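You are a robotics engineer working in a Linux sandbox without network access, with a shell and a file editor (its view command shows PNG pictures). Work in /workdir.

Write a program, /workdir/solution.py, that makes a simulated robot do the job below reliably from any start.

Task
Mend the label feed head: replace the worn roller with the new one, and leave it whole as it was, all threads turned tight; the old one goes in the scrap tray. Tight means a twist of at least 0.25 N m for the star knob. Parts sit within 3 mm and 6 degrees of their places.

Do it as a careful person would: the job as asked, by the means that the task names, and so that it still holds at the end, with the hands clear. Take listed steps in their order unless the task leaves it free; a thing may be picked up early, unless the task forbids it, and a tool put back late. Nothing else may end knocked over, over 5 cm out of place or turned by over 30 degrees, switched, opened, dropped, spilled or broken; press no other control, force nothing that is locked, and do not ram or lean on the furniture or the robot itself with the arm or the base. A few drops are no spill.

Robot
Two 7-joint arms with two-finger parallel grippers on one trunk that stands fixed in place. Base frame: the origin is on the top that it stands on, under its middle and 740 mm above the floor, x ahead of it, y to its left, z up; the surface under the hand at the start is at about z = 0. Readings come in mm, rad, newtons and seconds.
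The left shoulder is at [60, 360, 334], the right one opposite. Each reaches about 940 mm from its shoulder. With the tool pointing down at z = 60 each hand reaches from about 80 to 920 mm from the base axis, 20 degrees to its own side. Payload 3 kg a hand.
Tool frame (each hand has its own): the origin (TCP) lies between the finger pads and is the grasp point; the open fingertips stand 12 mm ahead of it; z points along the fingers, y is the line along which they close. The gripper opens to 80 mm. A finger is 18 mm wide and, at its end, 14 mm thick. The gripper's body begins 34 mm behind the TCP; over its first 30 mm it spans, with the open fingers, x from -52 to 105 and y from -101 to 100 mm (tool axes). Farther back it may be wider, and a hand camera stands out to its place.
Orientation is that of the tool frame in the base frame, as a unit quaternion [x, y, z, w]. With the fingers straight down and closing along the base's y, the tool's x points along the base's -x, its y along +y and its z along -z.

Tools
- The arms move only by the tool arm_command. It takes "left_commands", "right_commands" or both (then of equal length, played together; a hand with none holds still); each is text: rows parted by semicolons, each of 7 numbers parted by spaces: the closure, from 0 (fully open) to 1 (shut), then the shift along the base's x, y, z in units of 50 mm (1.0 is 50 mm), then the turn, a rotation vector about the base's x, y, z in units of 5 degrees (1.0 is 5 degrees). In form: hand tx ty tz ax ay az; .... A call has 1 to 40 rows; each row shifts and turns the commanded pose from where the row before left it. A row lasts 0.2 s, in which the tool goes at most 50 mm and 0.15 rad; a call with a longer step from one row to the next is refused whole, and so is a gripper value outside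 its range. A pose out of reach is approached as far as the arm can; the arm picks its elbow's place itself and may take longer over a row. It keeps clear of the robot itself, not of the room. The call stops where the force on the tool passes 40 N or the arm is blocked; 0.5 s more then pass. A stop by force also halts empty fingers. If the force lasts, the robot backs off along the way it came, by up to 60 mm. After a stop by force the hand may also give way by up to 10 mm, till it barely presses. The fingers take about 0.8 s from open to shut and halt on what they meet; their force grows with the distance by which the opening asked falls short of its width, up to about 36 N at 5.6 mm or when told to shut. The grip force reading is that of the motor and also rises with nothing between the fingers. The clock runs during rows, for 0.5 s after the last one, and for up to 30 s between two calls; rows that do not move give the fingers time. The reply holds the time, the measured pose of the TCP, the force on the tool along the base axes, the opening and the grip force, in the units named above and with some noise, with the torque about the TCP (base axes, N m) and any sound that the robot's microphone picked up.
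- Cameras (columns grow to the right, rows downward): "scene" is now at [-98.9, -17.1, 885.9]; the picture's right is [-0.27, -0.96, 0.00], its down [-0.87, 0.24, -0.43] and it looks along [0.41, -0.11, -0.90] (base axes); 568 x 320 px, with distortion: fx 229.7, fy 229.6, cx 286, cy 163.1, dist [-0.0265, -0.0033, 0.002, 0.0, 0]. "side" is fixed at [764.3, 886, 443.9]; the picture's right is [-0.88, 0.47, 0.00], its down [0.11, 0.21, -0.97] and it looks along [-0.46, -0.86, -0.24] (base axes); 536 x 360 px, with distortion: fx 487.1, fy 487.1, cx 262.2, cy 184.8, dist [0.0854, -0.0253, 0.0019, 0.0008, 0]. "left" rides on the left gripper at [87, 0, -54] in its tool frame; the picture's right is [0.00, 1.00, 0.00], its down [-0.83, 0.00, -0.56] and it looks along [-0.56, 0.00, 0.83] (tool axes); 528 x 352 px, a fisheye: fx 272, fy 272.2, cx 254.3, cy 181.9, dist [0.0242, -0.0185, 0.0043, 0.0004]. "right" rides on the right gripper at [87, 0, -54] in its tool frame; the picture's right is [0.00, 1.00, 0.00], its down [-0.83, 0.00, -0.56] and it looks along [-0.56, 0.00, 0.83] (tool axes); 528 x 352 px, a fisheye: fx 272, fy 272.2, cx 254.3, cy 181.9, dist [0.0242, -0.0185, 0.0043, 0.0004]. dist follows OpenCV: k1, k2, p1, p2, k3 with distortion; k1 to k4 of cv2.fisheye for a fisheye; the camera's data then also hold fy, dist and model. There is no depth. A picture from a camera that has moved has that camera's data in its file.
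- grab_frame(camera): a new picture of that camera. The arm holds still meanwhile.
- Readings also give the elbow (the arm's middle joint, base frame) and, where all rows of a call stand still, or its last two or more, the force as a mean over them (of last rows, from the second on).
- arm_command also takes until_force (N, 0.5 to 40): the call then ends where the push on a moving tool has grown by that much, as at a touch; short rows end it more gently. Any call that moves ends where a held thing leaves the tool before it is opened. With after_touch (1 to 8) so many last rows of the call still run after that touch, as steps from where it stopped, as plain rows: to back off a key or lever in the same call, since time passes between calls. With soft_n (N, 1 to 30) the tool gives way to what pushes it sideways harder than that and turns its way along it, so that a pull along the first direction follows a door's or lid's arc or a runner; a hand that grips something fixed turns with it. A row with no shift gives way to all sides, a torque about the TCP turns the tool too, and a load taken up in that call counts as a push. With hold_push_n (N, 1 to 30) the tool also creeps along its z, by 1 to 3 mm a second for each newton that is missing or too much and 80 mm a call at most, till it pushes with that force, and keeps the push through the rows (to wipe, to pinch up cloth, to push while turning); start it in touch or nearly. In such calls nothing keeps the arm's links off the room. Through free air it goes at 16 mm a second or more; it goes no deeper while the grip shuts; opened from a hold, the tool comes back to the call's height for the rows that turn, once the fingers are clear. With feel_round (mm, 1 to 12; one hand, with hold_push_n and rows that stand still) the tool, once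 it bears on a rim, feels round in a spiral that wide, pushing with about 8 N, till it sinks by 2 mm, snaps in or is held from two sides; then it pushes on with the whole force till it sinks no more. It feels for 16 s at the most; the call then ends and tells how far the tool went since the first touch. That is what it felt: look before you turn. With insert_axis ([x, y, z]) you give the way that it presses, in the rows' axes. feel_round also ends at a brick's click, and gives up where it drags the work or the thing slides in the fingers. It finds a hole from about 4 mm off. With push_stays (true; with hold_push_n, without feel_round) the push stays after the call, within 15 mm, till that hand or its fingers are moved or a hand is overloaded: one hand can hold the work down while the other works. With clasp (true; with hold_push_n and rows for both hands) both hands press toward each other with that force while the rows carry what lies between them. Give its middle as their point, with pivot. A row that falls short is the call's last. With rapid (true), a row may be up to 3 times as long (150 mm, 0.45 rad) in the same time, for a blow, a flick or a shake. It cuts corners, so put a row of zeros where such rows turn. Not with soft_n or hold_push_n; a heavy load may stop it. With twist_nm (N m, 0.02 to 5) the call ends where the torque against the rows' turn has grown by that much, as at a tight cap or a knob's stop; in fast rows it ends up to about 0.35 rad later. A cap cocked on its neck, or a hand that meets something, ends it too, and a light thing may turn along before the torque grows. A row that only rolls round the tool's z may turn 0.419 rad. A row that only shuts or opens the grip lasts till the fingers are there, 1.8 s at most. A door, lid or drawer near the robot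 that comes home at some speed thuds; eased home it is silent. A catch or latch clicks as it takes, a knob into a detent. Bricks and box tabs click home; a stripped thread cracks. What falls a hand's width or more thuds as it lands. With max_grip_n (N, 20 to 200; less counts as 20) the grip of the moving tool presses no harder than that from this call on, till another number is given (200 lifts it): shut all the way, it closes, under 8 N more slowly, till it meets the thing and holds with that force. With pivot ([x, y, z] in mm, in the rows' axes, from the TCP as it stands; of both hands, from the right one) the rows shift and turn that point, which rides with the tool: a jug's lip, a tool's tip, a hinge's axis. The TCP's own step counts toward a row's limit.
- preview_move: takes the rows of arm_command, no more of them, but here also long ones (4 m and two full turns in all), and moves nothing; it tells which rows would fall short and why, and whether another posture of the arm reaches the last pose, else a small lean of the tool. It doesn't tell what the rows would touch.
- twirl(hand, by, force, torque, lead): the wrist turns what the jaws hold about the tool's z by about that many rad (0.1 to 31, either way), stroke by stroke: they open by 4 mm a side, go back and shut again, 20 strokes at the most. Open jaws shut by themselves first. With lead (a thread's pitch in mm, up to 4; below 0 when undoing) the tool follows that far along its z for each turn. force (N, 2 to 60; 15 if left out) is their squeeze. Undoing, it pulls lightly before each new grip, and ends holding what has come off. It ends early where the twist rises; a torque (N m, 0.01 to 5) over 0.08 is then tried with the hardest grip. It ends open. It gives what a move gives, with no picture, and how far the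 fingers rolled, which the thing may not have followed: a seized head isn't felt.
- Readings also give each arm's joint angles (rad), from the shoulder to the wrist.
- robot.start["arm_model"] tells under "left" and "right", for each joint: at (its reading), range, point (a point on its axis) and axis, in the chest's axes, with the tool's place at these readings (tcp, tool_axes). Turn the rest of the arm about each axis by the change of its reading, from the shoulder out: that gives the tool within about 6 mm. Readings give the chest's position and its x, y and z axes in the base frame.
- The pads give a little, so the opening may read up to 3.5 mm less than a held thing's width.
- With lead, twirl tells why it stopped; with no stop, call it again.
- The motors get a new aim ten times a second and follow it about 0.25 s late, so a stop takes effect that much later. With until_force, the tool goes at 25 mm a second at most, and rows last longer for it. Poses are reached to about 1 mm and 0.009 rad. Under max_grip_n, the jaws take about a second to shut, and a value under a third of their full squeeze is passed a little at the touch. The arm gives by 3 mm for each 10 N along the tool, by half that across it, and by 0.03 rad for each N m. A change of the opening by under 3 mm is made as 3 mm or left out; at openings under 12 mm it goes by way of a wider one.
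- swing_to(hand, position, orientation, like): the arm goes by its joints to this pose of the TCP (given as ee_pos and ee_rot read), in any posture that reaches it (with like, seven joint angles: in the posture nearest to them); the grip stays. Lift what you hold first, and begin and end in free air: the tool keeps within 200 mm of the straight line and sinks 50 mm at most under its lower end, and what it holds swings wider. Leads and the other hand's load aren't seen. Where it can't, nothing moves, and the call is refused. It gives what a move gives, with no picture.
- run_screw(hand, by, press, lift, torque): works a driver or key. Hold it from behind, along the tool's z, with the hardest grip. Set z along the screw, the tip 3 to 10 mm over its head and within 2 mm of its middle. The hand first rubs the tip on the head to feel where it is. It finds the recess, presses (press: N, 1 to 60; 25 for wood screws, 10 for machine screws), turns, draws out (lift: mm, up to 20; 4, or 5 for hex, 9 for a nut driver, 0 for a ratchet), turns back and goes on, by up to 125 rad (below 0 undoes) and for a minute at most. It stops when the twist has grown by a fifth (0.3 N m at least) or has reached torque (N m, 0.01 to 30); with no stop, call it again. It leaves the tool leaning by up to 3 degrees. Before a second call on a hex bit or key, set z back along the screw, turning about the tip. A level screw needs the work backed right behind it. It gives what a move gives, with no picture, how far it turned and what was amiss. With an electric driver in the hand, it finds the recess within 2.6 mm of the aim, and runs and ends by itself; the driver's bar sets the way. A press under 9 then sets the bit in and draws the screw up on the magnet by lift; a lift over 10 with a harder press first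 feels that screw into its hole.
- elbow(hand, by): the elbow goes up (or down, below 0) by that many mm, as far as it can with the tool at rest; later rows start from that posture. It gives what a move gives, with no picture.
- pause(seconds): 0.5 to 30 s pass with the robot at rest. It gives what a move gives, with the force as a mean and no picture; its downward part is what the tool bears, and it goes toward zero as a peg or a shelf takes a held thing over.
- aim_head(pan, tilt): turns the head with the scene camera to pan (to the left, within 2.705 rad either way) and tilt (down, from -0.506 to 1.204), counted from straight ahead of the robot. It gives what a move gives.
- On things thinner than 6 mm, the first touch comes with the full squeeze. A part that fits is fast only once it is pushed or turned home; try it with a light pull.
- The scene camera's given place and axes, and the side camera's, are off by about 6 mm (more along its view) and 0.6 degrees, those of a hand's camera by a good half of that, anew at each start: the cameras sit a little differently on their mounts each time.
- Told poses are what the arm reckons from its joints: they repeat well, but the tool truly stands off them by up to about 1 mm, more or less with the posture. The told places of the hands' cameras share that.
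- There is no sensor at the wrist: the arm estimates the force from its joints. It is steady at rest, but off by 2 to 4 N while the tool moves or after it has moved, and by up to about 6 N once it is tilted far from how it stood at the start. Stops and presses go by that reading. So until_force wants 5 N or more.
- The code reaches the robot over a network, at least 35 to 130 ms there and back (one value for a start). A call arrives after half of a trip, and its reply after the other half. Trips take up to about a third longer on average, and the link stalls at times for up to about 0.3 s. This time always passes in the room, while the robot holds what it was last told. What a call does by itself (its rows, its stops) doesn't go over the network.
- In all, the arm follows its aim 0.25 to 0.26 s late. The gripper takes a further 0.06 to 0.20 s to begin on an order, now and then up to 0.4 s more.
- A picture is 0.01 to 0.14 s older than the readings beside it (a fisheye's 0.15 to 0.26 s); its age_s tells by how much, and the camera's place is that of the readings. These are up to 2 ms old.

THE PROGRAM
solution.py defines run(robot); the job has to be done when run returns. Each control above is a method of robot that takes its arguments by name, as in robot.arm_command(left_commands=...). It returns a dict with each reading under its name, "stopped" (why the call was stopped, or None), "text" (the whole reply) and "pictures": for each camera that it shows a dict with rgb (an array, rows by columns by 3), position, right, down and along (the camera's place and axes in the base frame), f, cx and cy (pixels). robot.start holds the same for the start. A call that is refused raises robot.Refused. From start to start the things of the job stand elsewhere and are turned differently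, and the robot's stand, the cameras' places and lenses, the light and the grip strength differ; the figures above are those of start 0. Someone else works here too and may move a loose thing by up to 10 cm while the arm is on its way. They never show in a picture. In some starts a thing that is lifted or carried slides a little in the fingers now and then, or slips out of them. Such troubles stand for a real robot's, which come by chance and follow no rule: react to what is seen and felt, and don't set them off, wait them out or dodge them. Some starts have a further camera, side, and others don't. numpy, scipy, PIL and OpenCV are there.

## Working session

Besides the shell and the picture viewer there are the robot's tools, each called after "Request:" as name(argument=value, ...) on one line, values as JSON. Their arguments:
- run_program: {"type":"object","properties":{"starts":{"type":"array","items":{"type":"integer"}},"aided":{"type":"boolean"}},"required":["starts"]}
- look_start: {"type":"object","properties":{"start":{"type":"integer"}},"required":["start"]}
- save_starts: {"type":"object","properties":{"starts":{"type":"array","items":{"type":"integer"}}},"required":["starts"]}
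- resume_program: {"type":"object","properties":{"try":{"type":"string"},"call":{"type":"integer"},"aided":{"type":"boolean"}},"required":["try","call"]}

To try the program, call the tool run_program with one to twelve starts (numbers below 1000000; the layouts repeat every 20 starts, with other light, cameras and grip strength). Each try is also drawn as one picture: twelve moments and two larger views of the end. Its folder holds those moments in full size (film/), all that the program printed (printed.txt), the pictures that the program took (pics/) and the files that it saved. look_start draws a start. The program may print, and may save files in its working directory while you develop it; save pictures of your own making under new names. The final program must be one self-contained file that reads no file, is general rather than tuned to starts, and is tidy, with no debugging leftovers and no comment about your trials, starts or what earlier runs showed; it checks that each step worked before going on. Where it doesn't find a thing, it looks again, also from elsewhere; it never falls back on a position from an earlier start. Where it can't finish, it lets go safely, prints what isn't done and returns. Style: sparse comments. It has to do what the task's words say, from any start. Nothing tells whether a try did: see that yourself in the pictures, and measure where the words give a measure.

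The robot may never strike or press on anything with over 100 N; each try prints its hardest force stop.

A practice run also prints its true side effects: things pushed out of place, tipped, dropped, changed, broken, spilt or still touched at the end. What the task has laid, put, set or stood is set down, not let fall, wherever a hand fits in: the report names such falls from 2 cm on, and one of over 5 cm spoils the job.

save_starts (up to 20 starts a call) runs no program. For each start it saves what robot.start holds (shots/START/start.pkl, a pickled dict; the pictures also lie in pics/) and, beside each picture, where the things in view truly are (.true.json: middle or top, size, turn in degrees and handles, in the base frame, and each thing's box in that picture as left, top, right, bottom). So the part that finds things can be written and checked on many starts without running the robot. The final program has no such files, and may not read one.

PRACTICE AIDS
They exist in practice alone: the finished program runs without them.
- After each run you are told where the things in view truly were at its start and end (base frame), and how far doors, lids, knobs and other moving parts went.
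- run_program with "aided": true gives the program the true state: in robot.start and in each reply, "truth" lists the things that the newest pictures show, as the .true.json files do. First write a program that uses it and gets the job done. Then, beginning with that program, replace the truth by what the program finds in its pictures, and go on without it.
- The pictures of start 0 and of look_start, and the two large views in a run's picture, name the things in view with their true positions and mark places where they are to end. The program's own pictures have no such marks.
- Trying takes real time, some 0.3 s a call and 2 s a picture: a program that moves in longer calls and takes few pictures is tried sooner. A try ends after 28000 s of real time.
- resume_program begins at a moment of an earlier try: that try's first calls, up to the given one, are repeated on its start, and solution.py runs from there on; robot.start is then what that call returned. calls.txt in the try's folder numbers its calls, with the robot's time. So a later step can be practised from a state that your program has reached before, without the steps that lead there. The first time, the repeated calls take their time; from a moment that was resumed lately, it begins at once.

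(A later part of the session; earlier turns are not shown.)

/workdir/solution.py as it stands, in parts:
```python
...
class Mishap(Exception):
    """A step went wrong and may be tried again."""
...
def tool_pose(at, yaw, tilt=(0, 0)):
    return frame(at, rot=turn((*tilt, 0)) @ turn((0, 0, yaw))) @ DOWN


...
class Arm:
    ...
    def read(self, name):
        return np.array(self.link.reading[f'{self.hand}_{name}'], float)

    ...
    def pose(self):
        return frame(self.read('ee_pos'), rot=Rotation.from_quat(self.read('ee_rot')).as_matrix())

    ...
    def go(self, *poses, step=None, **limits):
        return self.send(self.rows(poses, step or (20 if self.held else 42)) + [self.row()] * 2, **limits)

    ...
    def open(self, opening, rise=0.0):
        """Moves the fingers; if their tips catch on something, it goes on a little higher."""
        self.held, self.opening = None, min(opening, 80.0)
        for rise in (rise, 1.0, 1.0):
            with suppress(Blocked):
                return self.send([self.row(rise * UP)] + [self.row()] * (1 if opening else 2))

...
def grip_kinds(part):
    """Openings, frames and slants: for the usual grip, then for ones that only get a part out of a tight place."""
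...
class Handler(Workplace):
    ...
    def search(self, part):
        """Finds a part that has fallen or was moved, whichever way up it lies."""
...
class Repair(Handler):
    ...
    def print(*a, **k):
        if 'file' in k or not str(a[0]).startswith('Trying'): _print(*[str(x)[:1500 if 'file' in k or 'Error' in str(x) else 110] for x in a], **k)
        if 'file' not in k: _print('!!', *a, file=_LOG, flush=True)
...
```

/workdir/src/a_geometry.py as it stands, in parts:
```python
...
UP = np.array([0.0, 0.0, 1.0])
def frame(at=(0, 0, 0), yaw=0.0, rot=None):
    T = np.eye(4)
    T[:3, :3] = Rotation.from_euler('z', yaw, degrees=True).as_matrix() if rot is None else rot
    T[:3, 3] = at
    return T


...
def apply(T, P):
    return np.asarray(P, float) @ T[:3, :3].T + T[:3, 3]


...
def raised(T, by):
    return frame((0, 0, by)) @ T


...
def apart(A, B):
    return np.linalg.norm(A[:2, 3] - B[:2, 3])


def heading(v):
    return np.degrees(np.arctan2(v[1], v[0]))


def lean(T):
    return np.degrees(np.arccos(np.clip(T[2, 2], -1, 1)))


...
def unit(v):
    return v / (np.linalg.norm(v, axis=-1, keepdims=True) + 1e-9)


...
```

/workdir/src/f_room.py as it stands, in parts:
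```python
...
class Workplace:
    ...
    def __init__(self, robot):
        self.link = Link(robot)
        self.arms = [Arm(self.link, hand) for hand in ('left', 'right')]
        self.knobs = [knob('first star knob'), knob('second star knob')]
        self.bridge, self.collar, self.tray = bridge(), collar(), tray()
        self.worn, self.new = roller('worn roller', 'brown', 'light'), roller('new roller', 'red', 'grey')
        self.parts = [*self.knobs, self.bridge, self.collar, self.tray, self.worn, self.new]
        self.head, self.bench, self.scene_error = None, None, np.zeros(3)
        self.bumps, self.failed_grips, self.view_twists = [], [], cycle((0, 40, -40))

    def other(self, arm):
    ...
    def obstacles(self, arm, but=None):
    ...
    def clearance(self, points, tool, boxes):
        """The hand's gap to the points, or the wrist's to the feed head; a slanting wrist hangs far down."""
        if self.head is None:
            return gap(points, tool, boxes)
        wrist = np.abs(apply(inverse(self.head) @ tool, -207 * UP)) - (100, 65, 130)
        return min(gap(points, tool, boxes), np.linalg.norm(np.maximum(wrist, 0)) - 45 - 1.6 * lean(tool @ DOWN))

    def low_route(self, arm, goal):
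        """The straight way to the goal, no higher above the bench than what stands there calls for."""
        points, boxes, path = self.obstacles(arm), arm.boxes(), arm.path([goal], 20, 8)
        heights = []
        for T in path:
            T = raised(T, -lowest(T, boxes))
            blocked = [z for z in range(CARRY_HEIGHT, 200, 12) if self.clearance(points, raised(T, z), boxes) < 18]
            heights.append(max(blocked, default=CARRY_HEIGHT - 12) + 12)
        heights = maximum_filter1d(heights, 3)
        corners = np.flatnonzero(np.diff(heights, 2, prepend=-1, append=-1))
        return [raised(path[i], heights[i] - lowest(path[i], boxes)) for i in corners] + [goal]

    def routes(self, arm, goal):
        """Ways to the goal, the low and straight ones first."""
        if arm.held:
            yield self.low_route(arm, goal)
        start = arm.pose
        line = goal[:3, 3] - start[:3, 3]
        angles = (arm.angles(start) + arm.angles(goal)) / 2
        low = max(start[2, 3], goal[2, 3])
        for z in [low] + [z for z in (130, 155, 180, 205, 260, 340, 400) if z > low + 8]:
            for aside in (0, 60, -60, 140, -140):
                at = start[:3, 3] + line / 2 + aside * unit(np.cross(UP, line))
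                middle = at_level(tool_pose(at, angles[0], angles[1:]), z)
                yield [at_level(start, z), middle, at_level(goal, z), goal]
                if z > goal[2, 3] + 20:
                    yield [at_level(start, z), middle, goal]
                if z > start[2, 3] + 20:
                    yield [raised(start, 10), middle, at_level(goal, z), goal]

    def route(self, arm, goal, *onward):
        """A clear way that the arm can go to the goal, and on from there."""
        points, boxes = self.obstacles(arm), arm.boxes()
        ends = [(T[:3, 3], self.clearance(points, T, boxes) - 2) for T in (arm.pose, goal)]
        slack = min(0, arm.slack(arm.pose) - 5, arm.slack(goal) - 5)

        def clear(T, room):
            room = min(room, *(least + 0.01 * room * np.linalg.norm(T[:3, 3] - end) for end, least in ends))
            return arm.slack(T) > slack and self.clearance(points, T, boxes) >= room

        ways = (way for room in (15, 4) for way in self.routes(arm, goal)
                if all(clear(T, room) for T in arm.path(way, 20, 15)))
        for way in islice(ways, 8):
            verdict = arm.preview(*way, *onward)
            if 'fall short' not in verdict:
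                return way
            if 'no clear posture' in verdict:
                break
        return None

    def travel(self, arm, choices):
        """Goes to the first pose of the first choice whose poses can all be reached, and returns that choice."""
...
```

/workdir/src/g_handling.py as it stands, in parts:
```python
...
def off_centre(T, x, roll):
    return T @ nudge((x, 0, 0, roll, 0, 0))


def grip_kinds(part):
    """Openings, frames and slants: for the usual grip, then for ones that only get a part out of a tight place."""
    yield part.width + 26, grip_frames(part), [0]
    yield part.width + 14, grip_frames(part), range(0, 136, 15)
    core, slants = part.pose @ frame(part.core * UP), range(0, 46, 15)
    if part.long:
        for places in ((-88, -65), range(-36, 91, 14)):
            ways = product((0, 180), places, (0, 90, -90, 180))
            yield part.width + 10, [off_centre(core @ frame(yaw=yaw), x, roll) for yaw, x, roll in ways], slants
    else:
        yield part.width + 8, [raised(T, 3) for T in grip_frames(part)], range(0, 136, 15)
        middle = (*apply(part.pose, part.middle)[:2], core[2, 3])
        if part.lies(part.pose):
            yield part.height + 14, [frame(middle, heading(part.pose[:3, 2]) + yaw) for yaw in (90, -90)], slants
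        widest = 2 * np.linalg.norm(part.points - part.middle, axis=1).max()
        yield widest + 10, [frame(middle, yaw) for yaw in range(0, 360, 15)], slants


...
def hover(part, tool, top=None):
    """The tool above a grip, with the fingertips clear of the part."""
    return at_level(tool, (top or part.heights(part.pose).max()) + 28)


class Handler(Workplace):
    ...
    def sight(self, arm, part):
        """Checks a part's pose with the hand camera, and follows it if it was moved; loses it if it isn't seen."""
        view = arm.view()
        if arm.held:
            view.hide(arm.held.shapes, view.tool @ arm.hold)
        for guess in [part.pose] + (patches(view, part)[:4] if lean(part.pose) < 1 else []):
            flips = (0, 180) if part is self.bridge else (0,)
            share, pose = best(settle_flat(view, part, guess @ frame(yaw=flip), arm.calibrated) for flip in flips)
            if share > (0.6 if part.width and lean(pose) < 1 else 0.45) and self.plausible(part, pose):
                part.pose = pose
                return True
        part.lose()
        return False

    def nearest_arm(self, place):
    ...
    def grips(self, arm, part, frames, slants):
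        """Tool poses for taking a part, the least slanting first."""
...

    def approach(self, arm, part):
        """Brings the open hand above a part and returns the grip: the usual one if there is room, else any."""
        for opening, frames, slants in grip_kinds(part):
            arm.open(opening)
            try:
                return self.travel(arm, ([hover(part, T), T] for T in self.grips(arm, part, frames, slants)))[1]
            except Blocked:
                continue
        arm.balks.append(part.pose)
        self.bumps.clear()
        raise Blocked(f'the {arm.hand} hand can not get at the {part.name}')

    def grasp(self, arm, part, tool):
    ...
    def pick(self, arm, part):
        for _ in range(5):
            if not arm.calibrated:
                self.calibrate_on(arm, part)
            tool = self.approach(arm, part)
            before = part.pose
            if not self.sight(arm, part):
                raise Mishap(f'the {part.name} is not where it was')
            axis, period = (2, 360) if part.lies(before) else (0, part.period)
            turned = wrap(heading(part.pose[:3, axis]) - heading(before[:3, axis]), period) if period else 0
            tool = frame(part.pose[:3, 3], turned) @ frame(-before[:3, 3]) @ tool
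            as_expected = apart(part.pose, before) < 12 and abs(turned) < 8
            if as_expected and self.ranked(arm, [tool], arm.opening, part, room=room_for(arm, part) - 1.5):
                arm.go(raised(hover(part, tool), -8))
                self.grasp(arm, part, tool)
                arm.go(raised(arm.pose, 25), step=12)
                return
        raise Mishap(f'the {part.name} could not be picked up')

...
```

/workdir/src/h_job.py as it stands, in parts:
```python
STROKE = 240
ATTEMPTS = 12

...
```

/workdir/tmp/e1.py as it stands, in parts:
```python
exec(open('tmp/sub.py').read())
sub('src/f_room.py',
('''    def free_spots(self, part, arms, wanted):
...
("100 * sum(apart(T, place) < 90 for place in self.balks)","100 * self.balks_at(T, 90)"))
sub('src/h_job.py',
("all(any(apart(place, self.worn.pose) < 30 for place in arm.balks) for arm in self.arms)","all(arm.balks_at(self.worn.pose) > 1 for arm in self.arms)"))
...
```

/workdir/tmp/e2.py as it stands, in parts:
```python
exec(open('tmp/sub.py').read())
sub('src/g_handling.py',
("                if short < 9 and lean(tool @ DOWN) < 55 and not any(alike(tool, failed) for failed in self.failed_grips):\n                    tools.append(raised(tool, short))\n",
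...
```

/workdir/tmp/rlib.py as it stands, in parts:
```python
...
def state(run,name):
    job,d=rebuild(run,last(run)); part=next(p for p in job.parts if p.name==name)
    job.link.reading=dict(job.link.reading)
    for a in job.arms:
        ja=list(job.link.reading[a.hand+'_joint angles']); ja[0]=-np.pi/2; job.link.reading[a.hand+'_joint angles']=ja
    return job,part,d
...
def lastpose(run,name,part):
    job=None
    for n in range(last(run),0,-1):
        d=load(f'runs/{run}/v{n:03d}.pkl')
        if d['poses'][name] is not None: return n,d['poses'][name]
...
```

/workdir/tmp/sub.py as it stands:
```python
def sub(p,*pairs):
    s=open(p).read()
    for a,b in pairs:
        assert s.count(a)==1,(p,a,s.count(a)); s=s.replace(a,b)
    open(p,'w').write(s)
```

```bash
cd /workdir && cat src/e_arm.py; cat src/c_parts.py
```

```text
class Mishap(Exception):
    """A step went wrong and may be tried again."""


class Blocked(Mishap):
    """An arm could not get where it was to go."""


class Unfinished(Exception):
    """The job can't go on."""


def tool_pose(at, yaw, tilt=(0, 0)):
    return frame(at, rot=turn((*tilt, 0)) @ turn((0, 0, yaw))) @ DOWN


class Link:
    """The robot with its latest readings."""

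    def __init__(self, robot):
        self.robot, self.reading = robot, robot.start

    def call(self, control, **arguments):
        self.reading = getattr(self.robot, control)(**arguments)
        return self.reading

    def picture(self, camera):
        return self.robot.grab_frame(camera=camera)['pictures'][camera]


class Arm:
    NEAR, MIDDLE, FAR, TWIST, HIGH = 270, 522, 790, 150, 420

    def __init__(self, link, hand):
        self.link, self.hand = link, hand
        self.side = 1 if hand == 'left' else -1
        self.shoulder = np.array(link.robot.start['arm_model'][hand]['point'][0][:2], float)
        self.mount, self.calibrated = MOUNT, False
        self.opening, self.parked = 80.0, False
        self.held, self.hold = None, None
        self.balks = []

    def read(self, name):
        return np.array(self.link.reading[f'{self.hand}_{name}'], float)

    @property
    def pose(self):
        return frame(self.read('ee_pos'), rot=Rotation.from_quat(self.read('ee_rot')).as_matrix())

    @property
    def base(self):
        return frame((*self.shoulder, 0), -self.side * np.degrees(self.read('joint angles')[0]))

    def radius(self, T):
        return np.linalg.norm(T[:2, 3] - self.shoulder)

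    def bearing(self, T):
        return heading(T[:2, 3] - self.shoulder)

    def balks_at(self, T, within=30):
        return sum(apart(T, place) < within for place in self.balks)

    def strain(self, T):
        """How far a place is from the middle of the arm's range; more where the arm has balked before."""
        return abs(self.radius(T) - self.MIDDLE) + 100 * self.balks_at(T, 90)

    def easy_yaw(self, T):
        """The yaw at which the wrist is in the middle of its range."""
        return self.bearing(T) - 45 * self.side

    def polar(self, bearing, radius, z, twist=0):
        at = frame((*self.shoulder, z), bearing) @ frame((radius, 0, 0))
        return tool_pose(at[:3, 3], self.easy_yaw(at) + twist)

    def angles(self, T):
        R = (T @ DOWN)[:3, :3]
        x, y, z, w = Rotation.from_matrix(R).as_quat()
        yaw = self.easy_yaw(T) + wrap(np.degrees(2 * np.arctan2(z, w)) - self.easy_yaw(T))
        return np.array([yaw, *Rotation.from_matrix(R @ turn((0, 0, -yaw))).as_rotvec(degrees=True)[:2]])

    def twist(self, T):
        return self.angles(T)[0] - self.easy_yaw(T)

    def slack(self, T):
        """How far inside its range the wrist is at a tool pose; low down, it comes nearer to the shoulder."""
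        wrist = T @ WRIST
        near = np.interp(wrist[2, 3] + WRIST[2, 3], (15, 55, 130), (195, 235, self.NEAR))
        return min(self.radius(wrist) - near, self.FAR - self.radius(wrist))

    def likely(self, T):
        return self.slack(T) > 0 and abs(self.twist(T)) <= self.TWIST

    def effort(self, T):
        """A cost for a twisted wrist, the edge of the range, and fingers that point back at the shoulder."""
        inward = self.radius(T @ WRIST) - self.radius(T)
        return 0.04 * abs(self.twist(T)) + 0.1 * max(40 - self.slack(T), 0) + 0.04 * inward

    def path(self, poses, step, degrees):
        """Poses in small steps from the present one through the given ones."""
        path = [self.pose]
        for goal in poses:
            a, b = (np.append(T[:3, 3], self.angles(T)) for T in (path[-1], goal))
            shifted, turned = np.linalg.norm((b - a)[:3]), abs(b[3] - a[3]) + np.linalg.norm((b - a)[4:])
            n = 1 + int(max(shifted / step, turned / degrees))
            path += [tool_pose(p[:3], p[3], p[4:]) for p in np.linspace(a, b, n + 1)[1:]]
        return path

    def row(self, shift=(0, 0, 0), degrees=(0, 0, 0)):
        numbers = (1 - self.opening / 80, *np.divide(shift, 50), *np.divide(degrees, 5))
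        return ' '.join(f'{number:.5f}' for number in numbers)

    def rows(self, poses, step=42, degrees=8):
        path = self.path(poses, step, degrees)
        return [self.row(b[:3, 3] - a[:3, 3], Rotation.from_matrix(b[:3, :3] @ a[:3, :3].T).as_rotvec(degrees=True))
                for a, b in zip(path, path[1:])]

    def preview(self, *poses):
        rows = self.rows(poses, 150, 40)[:40]
        return self.link.robot.preview_move(**{f'{self.hand}_commands': ';'.join(rows)})['text']

    def send(self, rows, **limits):
        """Plays rows; tells whether one of the limits ended them."""
        for first in range(0, len(rows), 40):
            commands = {f'{self.hand}_commands': ';'.join(rows[first:first + 40])}
            reply = self.link.call('arm_command', **commands, **limits)
            if reply['stopped'] and self.held:
                self.link.call('pause', seconds=0.5)
            self.check_hold()
            if reply['stopped'] and limits:
                return True
            if reply['stopped'] or 'out of reach' in reply['text']:
                raise Blocked(f"the {self.hand} arm was held up: {reply['stopped'] or 'out of reach'}")
        return False

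    def empty(self, part):
        return self.read('gripper_width') < (4 if part.long else max(0.4 * part.width, 9))

    def release_opening(self):
        return max(self.held.width, self.read('gripper_width')) + 22

    def check_hold(self):
        part = self.held
        if part:
            part.pose = self.pose @ self.hold
            if self.empty(part):
                self.held = None
                if apart(part.pose, part.seat) < 4 and part.pose[2, 3] < part.pin_top + 3:
                    part.pose, part.seated = part.seat, True
                else:
                    part.lose()
                raise Mishap(f'the {part.name} slipped out of the fingers')

    def go(self, *poses, step=None, **limits):
        return self.send(self.rows(poses, step or (20 if self.held else 42)) + [self.row()] * 2, **limits)

    def swing(self, bearing, radius):
        """Swings round high above the bench, with the elbow upright."""
        start = self.bearing(self.pose)
        for on_way in np.linspace(start, bearing, 2 + int(abs(bearing - start) / 50))[1:]:
            goal = self.polar(on_way, radius, self.HIGH)
            posture = [-self.side * np.radians(on_way), 0, 0, 2, 0, 1.4, -np.pi / 4]
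            self.link.call('swing_to', hand=self.hand, position=goal[:3, 3].tolist(), like=posture,
                           orientation=Rotation.from_matrix(goal[:3, :3]).as_quat().tolist())

    def align(self, goal, within=0.35):
        for _ in range(3):
            error = inverse(goal) @ self.pose
            turned = np.degrees(Rotation.from_matrix(error[:3, :3]).magnitude())
            if np.linalg.norm(error[:2, 3]) < within and abs(error[2, 3]) < 1 and turned < within:
                return
            self.go(goal, step=20)

    def lift(self, by, force):
        """Moves straight up, or down below 0; tells whether it met that force."""
        n = 1 + int(by / 4 if by > 0 else -by / 2)
        return self.send([self.row((0, 0, by / n))] * n + [self.row()], until_force=force)

    def spin(self, degrees, rise=0.0, **limits):
        n = 1 + int(abs(degrees) / 22)
        return self.send([self.row((0, 0, rise / n), (0, 0, degrees / n))] * n + [self.row()], **limits)

    def open(self, opening, rise=0.0):
        """Moves the fingers; if their tips catch on something, it goes on a little higher."""
        self.held, self.opening = None, min(opening, 80.0)
        for rise in (rise, 1.0, 1.0):
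            with suppress(Blocked):
                return self.send([self.row(rise * UP)] + [self.row()] * (1 if opening else 2))

    def shut(self, part):
        self.open(0.0)
        if self.empty(part):
            self.open(part.width + 20)
            self.go(raised(self.pose, 30))
            part.lose()
            raise Mishap(f'the fingers missed the {part.name}')
        if not part.period and part.pose[:3, 2] @ self.pose[:3, 2] > 0:
            part.pose = part.pose @ part.flip
        self.held, self.hold = part, inverse(self.pose) @ part.pose

    def view(self):
        picture = self.link.picture(self.hand)
        tool = frame(self.read('ee_pos'), rot=(camera_pose(picture) @ inverse(MOUNT))[:3, :3])
        view = View(picture, tool @ self.mount)
        view.tool = tool
        view.hidden = view.cover(fingers(self.read('gripper_width') + (5 if self.held else 0)), tool)
        if not self.held:
            view.hidden = cv2.dilate(view.hidden, np.ones((3, 3) if self.calibrated else (15, 15), np.uint8))
        return view

    def measure_hold(self):
        """Finds how the held part lies between the fingers."""
        if not self.calibrated:
            return
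        view, part = self.view(), self.held
        before = inverse(self.mount) @ DOWN
        after = DOWN @ self.hold
        spread = (4, 1, 4, 0.7, 6, 1.5 if part.period else 0.01)
        shapes = [shape for shape in part.shapes if shape.colour]

        def attempt(x, z, pitch):
            start = nudge((x, 0, z, 0, pitch, 0)) @ after
            v, share = fit(lambda v: [(view, shape, before @ nudge(v) @ start) for shape in shapes], spread)
            return share, DOWN @ nudge(v) @ start

        share, hold = attempt(0, 0, 0)
        if share < 0.66:
            others = [attempt(x, z, pitch) for x in (-6, 0, 6) for z in (-7, -3, 2) for pitch in (-14, 0, 14)]
            share, hold = best([(share + 0.05, hold), *others])
        if share > 0.45:
            self.hold = hold
            part.pose = self.pose @ hold

    def boxes(self, opening=None):
        boxes = hand_boxes(opening or max(self.opening, self.read('gripper_width')))
        if self.held:
            points = apply(self.hold, self.held.points)
            boxes.append((points.min(0), points.max(0)))
        return np.array(boxes, float)

    def can_pass(self, least_lean):
        """Whether it holds the bridge by one end, rolled over at least so far, so that the other hand can right it."""
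        hold = DOWN @ self.hold
        return self.held.long and apply(hold, self.held.middle)[0] > 45 and lean(hold) > least_lean

    def awkward(self):
        """Whether the held part lies too far off its usual place in the fingers."""
        off = DOWN @ self.hold @ frame(self.held.grip * UP)
        misfit = abs(self.read('gripper_width') - self.held.width)
        return lean(off) > 5 or np.linalg.norm(off[:3, 3]) > 7 or misfit > 4.5
class Part:
    """A loose part. Its shapes stand on z = 0 and repeat every period degrees about z; 0 means round.

    The fingers close along its y, with the tool's origin at the height grip; a slanting grip turns about core.
    """

    def __init__(self, name, colour, shapes, period, core=0, grip=0, width=0):
        self.name, self.colour, self.shapes, self.period = name, colour, shapes, period
        self.core, self.grip, self.width, self.long = core, grip, width, period == 180
        self.points = np.vstack([shape.levels().reshape(-1, 3) for shape in shapes if shape.z1 > shape.z0])
        self.height = self.points[:, 2].max()
        self.middle = np.array([0, 0, self.height / 2])
        self.flip = frame(2 * self.middle, rot=turn((0, 180, 0)))
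        self.pose, self.last_place, self.facing = None, None, frame()
        self.seat, self.pin_top, self.seated = None, None, False

    def patch(self, view, T):
        """The pixels that show the part's own colour."""
        body = self.shapes[0]
        from_below = apply(inverse(T), view.pose[:3, 3])[2] < body.z0
        in_front = [shape for shape in self.shapes if from_below and shape.z1 <= body.z0]
        return view.cover([body], T) & (1 - view.cover(in_front, T))

    def heights(self, T):
        return apply(T, self.points)[:, 2]

    def lies(self, T):
        """Whether a round part or a knob is on its side."""
        return not self.long and 8 < lean(T) < 172

    def lose(self):
        if self.pose is not None:
            self.pose, self.last_place, self.seated = None, apply(self.pose, self.middle), False


def mark(outline, z, colour):
    return Prism(outline, z, z, colour)


def roller(name, colour, hub):
    ends = [mark(ring(9, n=32), 56, hub), mark(ring(4.3, n=24), 56, 'dark')]
    return Part(name, colour, [Prism(ring(20), 0.8, 55.2, colour), Prism(ring(9, n=8), 0, 56), *ends], 0, 44, 50, 39.4)


def knob(name):
    star = ring(lambda a: 16.75 + 1.85 * np.cos(6 * a), n=72)
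    foot = mark(ring(9, n=32), 0, 'yellow').placed(frame(rot=turn((180, 0, 0))))
    shapes = [Prism(star, 10.6, 22.6, 'warm'), Prism(ring(9, n=16), 0, 10.6), foot]
    return Part(name, 'orange', shapes, 60, 16.6, 19.5, 31.4)


def collar():
    shapes = [Prism(ring(12), 0, 12, 'yellow'), mark(ring(4.3, n=24), 12, 'dark')]
    return Part('collar', 'yellow', shapes, 0, 6, 14, 21.6)


ARROW = mark(polygon([(39.7, -2.8), (47.1, -14.4), (54.4, -2.8)], 1.5), 8, 'light')


def bridge():
    holes = [mark(ring(4.5, x, n=20), 8, 'dark') for x in (-POST, DRIVE, SHAFT, POST)]
    holes += [hole.placed(frame(8 * UP, rot=turn((180, 0, 0)))) for hole in holes]
    return Part('bridge', 'blue', [Prism(rectangle(-98, 98, -16, 16), 0, 8, 'blue'), ARROW, *holes], 180, 4, 14.8, 31.6)


TRAY_FLOOR = 4.0


def tray():
    return Part('scrap tray', 'yellow', [Prism(rectangle(-75, 75, -60, 60), 0, 38, 'yellow')], 180)


# The feed head, in its own axes: x along the bridge, y toward its back.
POST, DRIVE, SHAFT = 78.0, -20.5, 16.5
ROLLER_SEAT, BRIDGE_SEAT, KNOB_SEAT = 29.0, 98.0, 106.0
PLATE_TOP, ROLLER_TOP, SHAFT_TOP, STUD_TOP = 26.0, 85.0, 105.0, 117.0
PITCH = 1.25
HEAD_SCREWS = [Prism(ring(3.7, x, y, 16), 26.5, 29, 'dark') for x in (-115, 115) for y in (-55, 55)]
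HEAD_BASE = [Prism(rectangle(-132, 132, -63, 63, 8), 0, PLATE_TOP), Prism(rectangle(-152, 152, -11, 11, 8), 0, 10)]
HEAD_BODY = [Prism(rectangle(-112, -43, -58, -43, 8), 0, 80), Prism(ring(6, 59, 47, 8), 0, 90),
             Prism(ring(16, DRIVE, n=16), 0, 97), *(Prism(ring(4, x, n=8), 0, SHAFT_TOP) for x in (DRIVE, SHAFT)),
             *(Prism(ring(r, x, n=8), 0, top) for x in (-POST, POST) for r, top in ((8, BRIDGE_SEAT), (4, STUD_TOP)))]

# The hand, in the tool's axes.
DOWN = frame(rot=np.diag([-1.0, 1.0, -1.0]))
WRIST = frame(-260 * UP)
MOUNT = frame((87, 0, -54), rot=turn((0, -34.22, 0)) @ turn((0, 0, 90)))


def fingers(opening):
    side = np.array([(0, 12), (0, -7), (8, -7), (17, -16), (17, -45), (30, -45), (30, -16), (15, -2), (14, 12)], float)
    return [Prism(polygon(side + (opening / 2, 0), 8), -9, 9, at=frame(rot=np.array([[0, 0, s], [s, 0, 0], [0, 1, 0]])))
            for s in (1, -1)]


def hand_boxes(opening):
    """The room that the hand takes up, as lowest and highest corners."""
    pad = opening / 2 + 14
    return [((-9, -pad, -7), (9, pad, 12)), ((-10, -pad - 16, -45), (10, pad + 16, -7)),
            ((-36, -102, -110), (36, 102, -34)), ((-52, -25, -110), (105, 25, -34)), ((-46, -46, -280), (46, 46, -110))]
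```

```bash
cd /workdir && cat src/d_finding.py; cat tmp/mix.py; cat tmp/rlib.py; cat tmp/sub.py
```

```text
MOUNT_SPREAD = (3, 3, 3, 0.4, 0.4, 0.4)


def best(fits):
    return max(fits, key=lambda found: found[0], default=(0.0, None))


def settle(views, shapes, pose, middle, spread, reaches=(12, 7, 4, 2, 2)):
    """Fits shapes near a pose; spread tells how far they may shift and turn, about middle in the base's axes.

    Six more numbers in spread let the camera sit a little off; that correction is returned last.
    """
    middle = frame(apply(pose, middle))
    after = inverse(middle) @ pose

    def placed(v):
        return middle @ nudge(v) @ after, nudge(v[6:]) if len(v) > 6 else np.eye(4)

    def terms(v):
        T, correction = placed(v)
        return [(view, shape, inverse(view.pose @ correction) @ T)
                for view in views for shape in shapes if shape.colour]

    v, share = fit(terms, spread, reaches)
    return share, *placed(v)


def settle_flat(view, part, pose, height_known):
    spread = (15, 15, 0.1 if height_known else 3, 0.01, 0.01, 15 if part.period or part.lies(pose) else 0.01)
    return best(settle([view], part.shapes, pose @ frame(yaw=yaw), part.middle, spread)[:2]
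                for yaw in ((0, 20, -20) if part.period else (0,)))


def calibrate(views, shapes, pose):
    """Fits a pose on the bench, and the hand camera's place on its mount, to views from several sides."""
    return settle(views, shapes, pose, np.zeros(3), (10, 10, 0.01, 0.01, 0.01, 4, *MOUNT_SPREAD), (16, 10, 6, 3, 2, 2))


def patches(view, part, sizes=(0.3, 1.7)):
    """Poses at which the part, standing on the bench, would explain a patch of its colour."""
    found = []
    for pixel, mask in view.blobs(part.colour)[:12]:
        at = view.on_level(pixel, 0.6 * part.height)
        if at is None:
            continue
        pose = frame((*at[:2], 0))
        if part.long:
            pixels = np.argwhere(mask)[:, ::-1]
            spots = [view.on_level(p, part.height) for p in pixels[::1 + len(pixels) // 150]]
            spots = np.array([spot[:2] for spot in spots if spot is not None] + [at[:2]] * 2)
            pose = frame((*at[:2], 0), heading(np.linalg.eigh(np.cov(spots.T))[1][:, 1]))
        size = mask.sum() / max(view.cover(part.shapes, pose).sum(), 1)
        if sizes[0] < size < sizes[1]:
            found.append((abs(np.log(size)), pose))
    return [pose for _, pose in sorted(found, key=lambda item: item[0])]


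def attitudes(part):
    """Evenly spread ways that a part may lie, about its middle."""
    for tilt in np.arange(0, 181 if part.period == 60 else 91, 22.5):
        axes = ring(tilt, n=max(1, round(16 * np.sin(np.radians(tilt)))))
        for axis, spin in product(axes, range(0, part.period or 1, 15)):
            T = frame(rot=turn((*axis, 0))) @ frame(-part.middle, spin)
            if not part.long or abs(T[2, 0]) < 0.6:
                yield T


def triangulate(views, part, place):
    """The point near a place at which the most views show a patch of the part's colour, and those views."""
    rays = [(view, view.ray(view.pixels(apply(pose, part.middle)))) for view in views
            for pose in patches(view, part, (0.15, 5))[:4]]
    found = []
    for group in (*combinations(rays, 2), *combinations(rays, 3)):
        seeing = [view for view, _ in group]
        if len(set(seeing)) == len(group):
            across = np.vstack([np.eye(3) - np.outer(ray, ray) for _, ray in group])
            eyes = np.concatenate([view.pose[:3, 3] - ray * (ray @ view.pose[:3, 3]) for view, ray in group])
            point = np.linalg.lstsq(across, eyes, rcond=None)[0]
            miss = np.linalg.norm(across @ point - eyes)
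            if -15 < point[2] < 170:
                found.append((20 * len(group) - miss - 0.1 * np.linalg.norm(point - place), point, seeing))
    return best(found)[1:] if found else (None, [])


def by_arrow(views, bridge, pose, correction):
    """Of the four ways round that the bridge may lie in one place, the one that its arrow shows."""
    def evidence(T):
        return sum(np.sum(view.edges(ARROW, inverse(view.pose @ correction) @ T, 3)[3] - 0.3) for view in views)

    return max((T @ frame(yaw=yaw) for T in (pose, pose @ bridge.flip) for yaw in (0, 180)), key=evidence)


def locate(views, part, point, calibrated):
    """The pose of a part that lies any way up about a point, from views all round; None if it isn't there."""
    middle, size = frame(point), np.linalg.norm(part.points - part.middle, axis=1).max()
    around = [Prism(ring(size + 8), -size / 2, size / 2)]
    masks = np.array([view.mask(part.colour) & view.cover(around, middle) for view in views])
    shown = 1 - np.array([view.hidden for view in views])

    def overlap(T, correction=frame()):
        covers = np.array([part.patch(view, view.pose @ inverse(view.pose @ correction) @ T) for view in views]) & shown
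        return np.count_nonzero(covers & masks) / max(np.count_nonzero(covers | masks), 1)

    def refine(guesses):
        spread = (15, 15, 15, 20, 20, 20) + (() if calibrated else MOUNT_SPREAD)
        reaches = (max(size / 3, 12), 14, 8, 5, 3, 2, 2)
        fits = [settle(views, part.shapes, T, part.middle, spread, reaches) for T in guesses]
        return best((share + 2 * overlap(T, correction), T, correction) for share, T, correction in fits)

    guesses = sorted((middle @ T for T in attitudes(part)), key=overlap)[-5:]
    merit, pose, correction = refine(guesses + [T @ part.flip for T in guesses])
    if part.long and part.width:
        pose = by_arrow(views, part, pose, correction)
        merit, pose, _ = refine(pose @ frame(part.middle, rot=turn((roll, 0, 0))) @ frame(-part.middle)
                                for roll in (0, -16, 16, -32, 32))
    if merit < 1.6:
        return None
    if not part.period and lean(pose) > 90:
        pose = pose @ part.flip
    return frame(apply(pose, part.middle) - part.middle, heading(pose[:3, 0])) if lean(pose) < 3.5 else pose


def find_head(view):
    """The head's pose, but for half a turn: a blue bar with two orange patches, of which glare may hide one."""
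    def spots(colour, least, z):
        found = [view.on_level(pixel, z) for pixel, _ in view.blobs(colour, least)[:12]]
        return [spot[:2] for spot in found if spot is not None]

    def rated(a, b):
        pose = frame((*(a + b) / 2, 0), heading(b - a))
        bar = apply(pose, at_height(rectangle(-50, 50, -6, 6), KNOB_SEAT))
        blue = view.sample(view.tint('blue'), view.pixels(bar[None])).mean()
        return blue - abs(np.linalg.norm(b - a) - 2 * POST) / 50, pose

    knobs, bars = spots('orange', 12, 123), spots('blue', 60, KNOB_SEAT)
    mirrored = [(a, 2 * middle - a) for a, middle in product(knobs, bars)]
    for pairs, least in ((combinations(knobs, 2), 0.2), (mirrored, 0.0)):
        merit, pose = best(rated(a, b) for a, b in pairs)
        if merit > least:
            return pose
    return None


class Bench:
    """The bare stretches of the bench, the leaflet on it and the wall behind it, as the scene camera shows them."""
    CELL = 5.0

    def __init__(self, view, head):
        self.cells = np.stack(np.meshgrid(np.arange(-100, 950, self.CELL), np.arange(-800, 800, self.CELL), 0.0,
                                          indexing='ij'), -1)[:, :, 0]
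        pixels = view.pixels(self.cells)
        chroma = cv2.GaussianBlur(view.chroma, (0, 0), 1.0)
        around = np.linalg.norm(self.cells - head[:3, 3], axis=2) < 300
        off_colour = np.linalg.norm(chroma - np.median(view.sample(chroma, pixels)[around], 0), axis=2)
        steps = cv2.morphologyEx(view.brightness, cv2.MORPH_GRADIENT, np.ones((3, 3), np.uint8))
        usual = np.median(view.sample(steps, pixels)[around])
        taken = ((off_colour > 0.06) | (steps > 0.06 + 1.5 * usual)).astype(np.uint8)
        taken = cv2.morphologyEx(taken, cv2.MORPH_CLOSE, np.ones((5, 5), np.uint8))
        self.room = self.CELL * cv2.distanceTransform(1 - view.sample(taken, pixels, 1), cv2.DIST_L2, 5)

        ahead = self.cells[..., 0]
        self.back = np.max(ahead + self.room, where=self.room > 30, initial=head[0, 3] + 400)
        wall = [(self.back, y, z) for y in range(-800, 800, 25) for z in range(0, 720, 30)]
        tall = (ahead > head[0, 3] + 100) & (ahead < self.back)
        for z in np.arange(0, 200, 10):
            tall &= view.sample(taken, view.pixels(self.cells + z * UP)) > 0
        tall = cv2.morphologyEx(tall.astype(np.uint8), cv2.MORPH_OPEN, np.ones((3, 21), np.uint8))
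        tall = cv2.dilate(tall, np.ones((1, 9), np.uint8))
        height = tall * np.minimum(30 + 2.6 * self.CELL * np.cumsum(tall, 0), 270)
        layers = [self.cells[::2, ::3][height[::2, ::3] > z] + z * UP for z in range(0, 270, 22)]
        self.standing = np.vstack([wall, *layers])

    def hides(self, point):
        """Whether a point lies behind the wall or the leaflet."""
        misses = [np.linalg.norm(self.standing[:, :2] - point[:2] + (x, 0), axis=1).min() for x in (0, 20)]
        return point[0] > self.back or max(misses) < 9

    def room_at(self, points):
        index = (points[..., :2] - self.cells[0, 0, :2]) / self.CELL
        return View.sample(self.room, index[..., ::-1])

# ---- practice harness: in some tries the bridge is first turned face down; in the others two parts are let fall
_take_off0 = Repair.take_off
_done = []
def take_off(self, part):
    _take_off0(self, part)
    if part is self.bridge and not _done and _flip[0]:
        _done.append(1); part.pose = part.pose @ part.flip
        _log('!! pretending')
        self.persist(lambda: _take_off0(self, part))
        part.lose()
Repair.take_off = take_off
_flip = [False]

# ---- practice harness: lets chosen parts fall on purpose, to exercise the recovery
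_rng = None
_plan = {}
_travel0 = Repair.travel
def travel(self, arm, choices):
    global _rng
    if _rng is None:
        seed = int(abs(self.link.robot.start['pictures']['scene']['position'][0]) * 1000 + self.link.robot.start['pictures']['scene']['f'] * 100)
        _rng = np.random.default_rng(seed)
        for name in _rng.choice([p.name for p in self.parts if p.width], 3, replace=False):
            _plan[name] = 1 if 'roller' in name else int(_rng.integers(1, 3))
        _flip[0] = _rng.random() < 0.1
        if _flip[0]: _plan.clear()
        _log('!! plan', _plan)
    part = arm.held
    if part is not None and part.name in _plan:
        _plan[part.name] -= 1
        if _plan[part.name] == 0:
            choices = list(choices)
            way = next((w for w in (self.route(arm, *c) for c in choices) if w), None)
            if way:
                path = arm.path(way, 20, 8)
                k = int(len(path) * _rng.uniform(0.05, 0.9))
                arm.go(*path[1:k + 1])
                tilt = _rng.choice([0]) * _rng.choice([-1, 1])
                if part is self.bridge: tilt *= 0.3
                T = raised(arm.pose, 25 if tilt else 0) @ nudge((0, 0, 0, 0, tilt, 0))
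                if gap(self.obstacles(arm), T, arm.boxes()) > 5 and lowest(T, arm.boxes()) > 10 and 'fall short' not in arm.preview(T):
                    arm.go(T)
                _log('!! dropping', part.name, _fmt(part.pose))
                held, arm.held = arm.held, None
                arm.opening = part.width + 12; arm.send([arm.row()] * 2)
                arm.opening = 0; arm.held = held; arm.send([arm.row()] * 4)
    return _travel0(self, arm, choices)
Repair.travel = travel
exec(open('/workdir/tmp/mock.py').read())
import sys,glob
def last(run):
    return len(glob.glob(f'/workdir/runs/{run}/v*.pkl'))
def state(run,name):
    job,d=rebuild(run,last(run)); part=next(p for p in job.parts if p.name==name)
    job.link.reading=dict(job.link.reading)
    for a in job.arms:
        ja=list(job.link.reading[a.hand+'_joint angles']); ja[0]=-np.pi/2; job.link.reading[a.hand+'_joint angles']=ja
    return job,part,d
cases={7:'new roller',18:'new roller',19:'bridge',13:'collar',58:'worn roller',62:'worn roller',65:'second star knob',71:'new roller'}
import re
def lastpose(run,name,part):
    job=None
    for n in range(last(run),0,-1):
        d=load(f'runs/{run}/v{n:03d}.pkl')
        if d['poses'][name] is not None: return n,d['poses'][name]
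def true_pose(run,name,part):
    L=[l for l in open(f'runs/{run}/log.txt') if ' locate '+name in l][-1]
    m=re.search(r'near \[(.*?)\] -> \[(.*?)\] y(\S+) l(\S+)',L); near=np.array(m[1].split(),float); o=np.array(m[2].split(),float); yaw,l=float(m[3]),float(m[4])
    if l<1: return frame(o,yaw)
    t=np.array(re.search(r'true \[(.*?)\]',L)[1].split(','),float); z=unit(t-o); x=unit(np.cross(UP,z)); 
    return frame(o,rot=np.array([x,np.cross(z,x),z]).T)
def report(job,part,top=3):
    for a in job.arms:
        for k,(opening,frames,slants) in enumerate(grip_kinds(part)):
            boxes,floor=np.array(hand_boxes(min(opening,80)),float),part.heights(part.pose).min(); pts=job.obstacles(a,part); r=[]
            for slant in slants:
                for T,way in product(frames,{slant,-slant}):
                    tool=T@nudge((0,0,0,0,way,0))@frame((part.grip-part.core)*UP)@DOWN
                    short=max(floor+0.9-lowest(tool,boxes),0)
                    if short<9 and lean(tool@DOWN)<55:
                        tool=raised(tool,short)
                        if a.likely(tool):
                            g=gap(pts,tool,boxes); i=np.argmin([gap(pts,tool,boxes[j:j+1]) for j in range(len(boxes))])
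                            r.append((round(float(g),1),round(float(job.clearance(pts,tool,boxes)),1),int(i),a.angles(tool).round().astype(int).tolist()))
            if r: print('  ',a.hand,k,sorted(r)[::-1][:top])
def sub(p,*pairs):
    s=open(p).read()
    for a,b in pairs:
        assert s.count(a)==1,(p,a,s.count(a)); s=s.replace(a,b)
    open(p,'w').write(s)
```

```bash
cd /workdir && cp tmp/solution_031.py solution.py && mkdir -p tmp/src_035 && cp src/*.py tmp/src_035/ && cat > tmp/ed36.py <<'EOF'
exec(open('tmp/sub.py').read())
sub('src/d_finding.py',
 ("    if not part.period and lean(pose) > 90:\n", "    if lean(pose) > 90 and not (part.period and part.width):\n"))
sub('src/f_room.py',
 ('''    def low_route(self, arm, goal):
        """The straight way to the goal, no higher above the bench than what stands there calls for."""
        points, boxes, path = self.obstacles(arm), arm.boxes(), arm.path([goal], 20, 8)
''','''    def low_route(self, arm, middle, goal):
        """A way to the goal, no higher above the bench than what stands there calls for."""
        points, boxes, path = self.obstacles(arm), arm.boxes(), arm.path([middle, goal], 20, 8)
'''),
 ('''        corners = np.flatnonzero(np.diff(heights, 2, prepend=-1, append=-1))
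''','''        corners = np.union1d(np.flatnonzero(np.diff(heights, 2, prepend=-1, append=-1)), [len(path) // 2])
'''),
 ('''        if arm.held:
            yield self.low_route(arm, goal)
        start = arm.pose
        line = goal[:3, 3] - start[:3, 3]
        angles = (arm.angles(start) + arm.angles(goal)) / 2
        low = max(start[2, 3], goal[2, 3])
        for z in [low] + [z for z in (130, 155, 180, 205, 260, 340, 400) if z > low + 8]:
            for aside in (0, 60, -60, 140, -140):
                at = start[:3, 3] + line / 2 + aside * unit(np.cross(UP, line))
                middle = at_level(tool_pose(at, angles[0], angles[1:]), z)
                yield''','''        start = arm.pose
        line = goal[:3, 3] - start[:3, 3]
        angles = (arm.angles(start) + arm.angles(goal)) / 2
        middles = [tool_pose(start[:3, 3] + line / 2 + aside * unit(np.cross(UP, line)), angles[0], angles[1:])
                   for aside in (0, 60, -60, 140, -140)]
        if arm.held:
            yield from (self.low_route(arm, middle, goal) for middle in middles)
        low = max(start[2, 3], goal[2, 3])
        for z in [low] + [z for z in (130, 155, 180, 205, 260, 340, 400) if z > low + 8]:
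            for middle in (at_level(middle, z) for middle in middles):
                yield'''),
 ("islice(ways, 8)","islice(ways, 12)"),
 ("        self.bumps, self.failed_grips, self.view_twists = [], [], cycle((0, 40, -40))\n",
  "        self.bumps, self.failed_grips, self.unseen, self.view_twists = [], [], [], cycle((0, 40, -40))\n"))
sub('src/g_handling.py',
 ('''            yield part.width + 10, [off_centre(core @ frame(yaw=yaw), x, roll) for yaw, x, roll in ways], slants
''','''            yield part.width + 10, [off_centre(core @ frame(yaw=yaw), x, roll) for yaw, x, roll in ways], slants
        ways = product((0, 180), range(-84, 85, 14))
        yield part.width + 14, [frame(apply(core, (x, 0, 0)), heading(core[:3, 0]) + yaw) for yaw, x in ways], slants
'''),
 ('''    def approach(self, arm, part):
''','''    def above(self, arm, part, tool):
        """The tool above a grip, with the whole hand in the clear."""
        points, boxes = self.obstacles(arm, part), arm.boxes()
        poses = [raised(hover(part, tool), z) for z in range(0, 121, 10)]
        return next((T for T in poses if self.clearance(points, T, boxes) > 4), poses[-1])

    def approach(self, arm, part):
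'''),
 ('''                return self.travel(arm, ([hover(part, T), T] for T in self.grips(arm, part, frames, slants)))[1]
''','''                tools = self.grips(arm, part, frames, slants)
                return self.travel(arm, ([self.above(arm, part, T), T] for T in tools))[1]
'''),
 ('''            if not self.sight(arm, part):
                raise Mishap(f'the {part.name} is not where it was')
''','''            found_again = any(apart(before, place) < 6 for place in self.unseen)
            if not found_again and not self.sight(arm, part):
                self.unseen.append(before)
                raise Mishap(f'the {part.name} is not where it was')
'''),
 ('''                arm.go(raised(hover(part, tool), -8))
                self.grasp(arm, part, tool)
                arm.go(raised(arm.pose, 25), step=12)
''','''                above = self.above(arm, part, tool)
                arm.go(raised(above, -5), until_force=10)
                self.grasp(arm, part, tool)
                arm.go(at_level(arm.pose, above[2, 3]), step=12)
'''))
sub('src/h_job.py',("ATTEMPTS = 12","ATTEMPTS = 15"))
EOF
python tmp/ed36.py && cat tmp/mock.py && cat build.py && cat src/a_geometry.py | sed -n 1,75p
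```

```text
exec(open('/workdir/tmp/dev.py').read())
np.set_printoptions(precision=1,suppress=True,linewidth=200)
class Mock:
    class Refused(Exception): pass
    def __init__(s,start): s.start=start
    def preview_move(s,**k): return {'text':'ok'}
def rebuild(run,n):
    st=int(run.split('start')[1])%20
    robot=Mock(load(f'/workdir/shots/{st}/start.pkl')); job=Repair(robot)
    d=load(f'/workdir/runs/{run}/v{n:03d}.pkl'); job.link.reading=d['read']; job.head=d['head']
    for p in job.parts: p.pose=d['poses'][p.name]
    for k in (1,2,3):
        s=load(f'/workdir/runs/{run}/v00{k}.pkl'); scene=View(s['pic'],camera_pose(s['pic'])); rough=find_head(scene)
        if rough is not None: break
        print('no head in',run,k)
    scene.pose=frame(job.head[:3,3]-rough[:3,3])@scene.pose; job.bench=Bench(scene,job.head); job.scene=scene
    job.arm=min(job.arms,key=lambda arm:abs(arm.radius(job.head)-530))
    for part,x,z,top in ((job.knobs[0],-POST,KNOB_SEAT,STUD_TOP),(job.knobs[1],POST,KNOB_SEAT,STUD_TOP),(job.bridge,0,BRIDGE_SEAT,STUD_TOP),(job.collar,SHAFT,ROLLER_TOP,SHAFT_TOP),(job.worn,SHAFT,ROLLER_SEAT,SHAFT_TOP),(job.new,SHAFT,ROLLER_SEAT,SHAFT_TOP)):
        part.seat,part.pin_top=job.head@frame((x,0,z)),top
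    job.bridge.facing=frame(yaw=0 if abs(job.arm.twist(job.head@DOWN))<90 else 180)
    return job,d
import sys,glob
src='\n\n'.join(open(f).read().rstrip('\n')+'\n' for f in sorted(glob.glob('/workdir/src/[a-z]_*.py')))
if 'final' not in sys.argv: src+=open('/workdir/debug_tail.py').read()
for f in sys.argv[1:]:
    if f.endswith('.py'): src+='\n'+open(f).read()
compile(src,'solution.py','exec'); open('/workdir/solution.py','w').write(src); print(len(src.split('\n')),'lines')
"""Replaces the worn roller of the label feed head and puts the head together again."""
from contextlib import suppress
from functools import partial
from itertools import combinations, cycle, islice, product

import cv2
import numpy as np
from scipy.ndimage import maximum_filter1d
from scipy.spatial import cKDTree
from scipy.spatial.transform import Rotation

UP = np.array([0.0, 0.0, 1.0])


def frame(at=(0, 0, 0), yaw=0.0, rot=None):
    T = np.eye(4)
    T[:3, :3] = Rotation.from_euler('z', yaw, degrees=True).as_matrix() if rot is None else rot
    T[:3, 3] = at
    return T


def turn(degrees):
    return Rotation.from_rotvec(degrees, degrees=True).as_matrix()


def nudge(v):
    return frame(v[:3], rot=turn(v[3:6]))


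def apply(T, P):
    return np.asarray(P, float) @ T[:3, :3].T + T[:3, 3]


def inverse(T):
    return frame(-T[:3, :3].T @ T[:3, 3], rot=T[:3, :3].T)


def raised(T, by):
    return frame((0, 0, by)) @ T


def at_level(T, z):
    return raised(T, z - T[2, 3])


def apart(A, B):
    return np.linalg.norm(A[:2, 3] - B[:2, 3])


def heading(v):
    return np.degrees(np.arctan2(v[1], v[0]))


def lean(T):
    return np.degrees(np.arccos(np.clip(T[2, 2], -1, 1)))


def wrap(angle, period=360.0):
    return (angle + period / 2) % period - period / 2


def unit(v):
    return v / (np.linalg.norm(v, axis=-1, keepdims=True) + 1e-9)


def ring(radius, x=0.0, y=0.0, n=48):
    a = np.arange(n) * 2 * np.pi / n
    r = radius(a) if callable(radius) else radius
    return np.stack([x + r * np.cos(a), y + r * np.sin(a)], 1)


def polygon(corners, step=3.0):
    corners = np.array(corners, float)
    sides = zip(corners, np.roll(corners, -1, 0))
    return np.vstack([np.linspace(a, b, max(2, int(np.linalg.norm(b - a) / step)), endpoint=False) for a, b in sides])
```

```bash
cd /workdir && python build.py final && awk 'length>120' solution.py && head -20 tmp/dev.py && cat > tmp/t36.py <<'EOF'
exec(open('/workdir/tmp/rlib.py').read())
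import time
for run,name in (('035_start71','bridge'),('035_start13','bridge'),('035_start84',None)):
    if name is None:
        print([l[:150] for l in open(f'runs/{run}/log.txt') if 'Trying' in l or 'locate' in l][-4:])
        name=re.search(r'locate (.*?) near',[l for l in open(f'runs/{run}/log.txt') if ' locate ' in l][-1])[1]
    job,part,d=state(run,name)
    if part.pose is None: part.pose=lastpose(run,name,part)[1]
    print(run,name,part.pose[:3,3],lean(part.pose))
    for a in job.arms:
        for nb in (0,4):
            a.balks=[part.pose]*nb
            for k,(opening,frames,slants) in enumerate(grip_kinds(part)):
                a.opening=min(opening,80); t=time.time()
                T=next(job.grips(a,part,frames,slants),None)
                if T is not None:
                    A=job.above(a,part,T); pts=job.obstacles(a,part)
                    print('  ',a.hand,nb,k,'grip clr %.1f'%job.clearance(pts,T,a.boxes()),'hover clr %.1f'%job.clearance(pts,hover(part,T),a.boxes()),'above +%.0f'%(A[2,3]-hover(part,T)[2,3]),'%.1f'%job.clearance(pts,A,a.boxes()),a.angles(T).round(),'%.1fs'%(time.time()-t))
EOF
python tmp/t36.py
```

```text
1649 lines
import sys,glob,pickle,json
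src=''.join(open(f).read()+'\n\n' for f in sorted(glob.glob('/workdir/src/[a-z]_*.py')))
exec(compile(src,'all','exec'))
def load(f):
    d=pickle.load(open(f,'rb')); return d
def toolpose(d):
    h=d['hand']; return frame(d['read'][h+'_ee_pos'],rot=Rotation.from_quat(d['read'][h+'_ee_rot']).as_matrix())
def draw(view,items,scale=3,gain=1.2,flip=True,box=None):
    im=cv2.resize(view.rgb[...,::-1],None,fx=scale,fy=scale,interpolation=cv2.INTER_CUBIC)
    im=np.clip(im*gain,0,255).astype(np.uint8)
    for c in cv2.findContours(cv2.resize(view.hidden,None,fx=scale,fy=scale,interpolation=0),cv2.RETR_LIST,cv2.CHAIN_APPROX_NONE)[0]:
        cv2.polylines(im,[c],True,(255,0,255),1)
    for shape,T in items:
        P,at,across,w=view.edges(shape,T,2)
        uv=view.project(apply(T,P))
        for u,a,ww,ac in zip(uv,at,w,across):
            good=ww>0.2 and abs((u-a)@ac)<1
            cv2.circle(im,tuple(np.round(((u+.5)*scale-.5)*16).astype(int)),20,(0,255,0) if good else (0,0,255),-1,cv2.LINE_AA,4)
    if flip: im=im[::-1,::-1]
    return np.ascontiguousarray(im)
035_start71 bridge [245.8 -72.   42.4] 137.46786023898986
   left 0 4 grip clr 28.1 hover clr 30.0 above +0 30.0 [-110.    0.    0.] 0.1s
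   left 4 4 grip clr 28.1 hover clr 30.0 above +0 30.0 [-110.    0.    0.] 0.1s
   right 0 4 grip clr 30.0 hover clr 30.0 above +0 30.0 [250.   0.   0.] 0.1s
   right 4 4 grip clr 30.0 hover clr 30.0 above +0 30.0 [250.   0.   0.] 0.2s
035_start13 bridge [255.1 100.1  98. ] 0.0022024197906901125
   left 0 3 grip clr -4.2 hover clr 17.0 above +0 17.0 [-90.   0.   0.] 0.1s
   left 0 4 grip clr 5.9 hover clr 10.3 above +0 10.3 [-90.   0.   0.] 0.2s
   left 4 2 grip clr -7.5 hover clr -6.9 above +20 12.1 [-90.  15.   0.] 0.1s
   left 4 3 grip clr -4.2 hover clr 17.0 above +0 17.0 [-90.   0.   0.] 0.1s
   left 4 4 grip clr 5.9 hover clr 10.3 above +0 10.3 [-90.   0.   0.] 0.2s
   right 0 0 grip clr 3.5 hover clr 17.4 above +0 17.4 [90.  0.  0.] 0.0s
   right 0 1 grip clr 3.5 hover clr 17.4 above +0 17.4 [90.  0.  0.] 0.0s
   right 0 3 grip clr 3.8 hover clr 16.3 above +0 16.3 [90.  0.  0.] 0.1s
   right 0 4 grip clr 5.9 hover clr 10.3 above +0 10.3 [90.  0.  0.] 0.1s
   right 4 0 grip clr 3.5 hover clr 17.4 above +0 17.4 [90.  0.  0.] 0.0s
   right 4 1 grip clr 3.5 hover clr 17.4 above +0 17.4 [90.  0.  0.] 0.1s
   right 4 2 grip clr -6.8 hover clr -6.9 above +20 12.3 [ 90. -15.  -0.] 0.1s
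   right 4 3 grip clr 3.8 hover clr 16.3 above +0 16.3 [90.  0.  0.] 0.1s
   right 4 4 grip clr 5.9 hover clr 10.3 above +0 10.3 [90.  0.  0.] 0.2s
['!! Trying again: the left hand can not get at the collar.\n', '!! Trying again: the right hand can not get at the collar.\n', '!! Trying again: the left hand can not get at the collar.\n', '!! Trying again: the right hand can not get at the collar.\n']Traceback (most recent call last):
  File "/workdir/tmp/t36.py", line 7, in <module>
    job,part,d=state(run,name)
               ~~~~~^^^^^^^^^^
  File "<string>", line 6, in state
StopIteration
```

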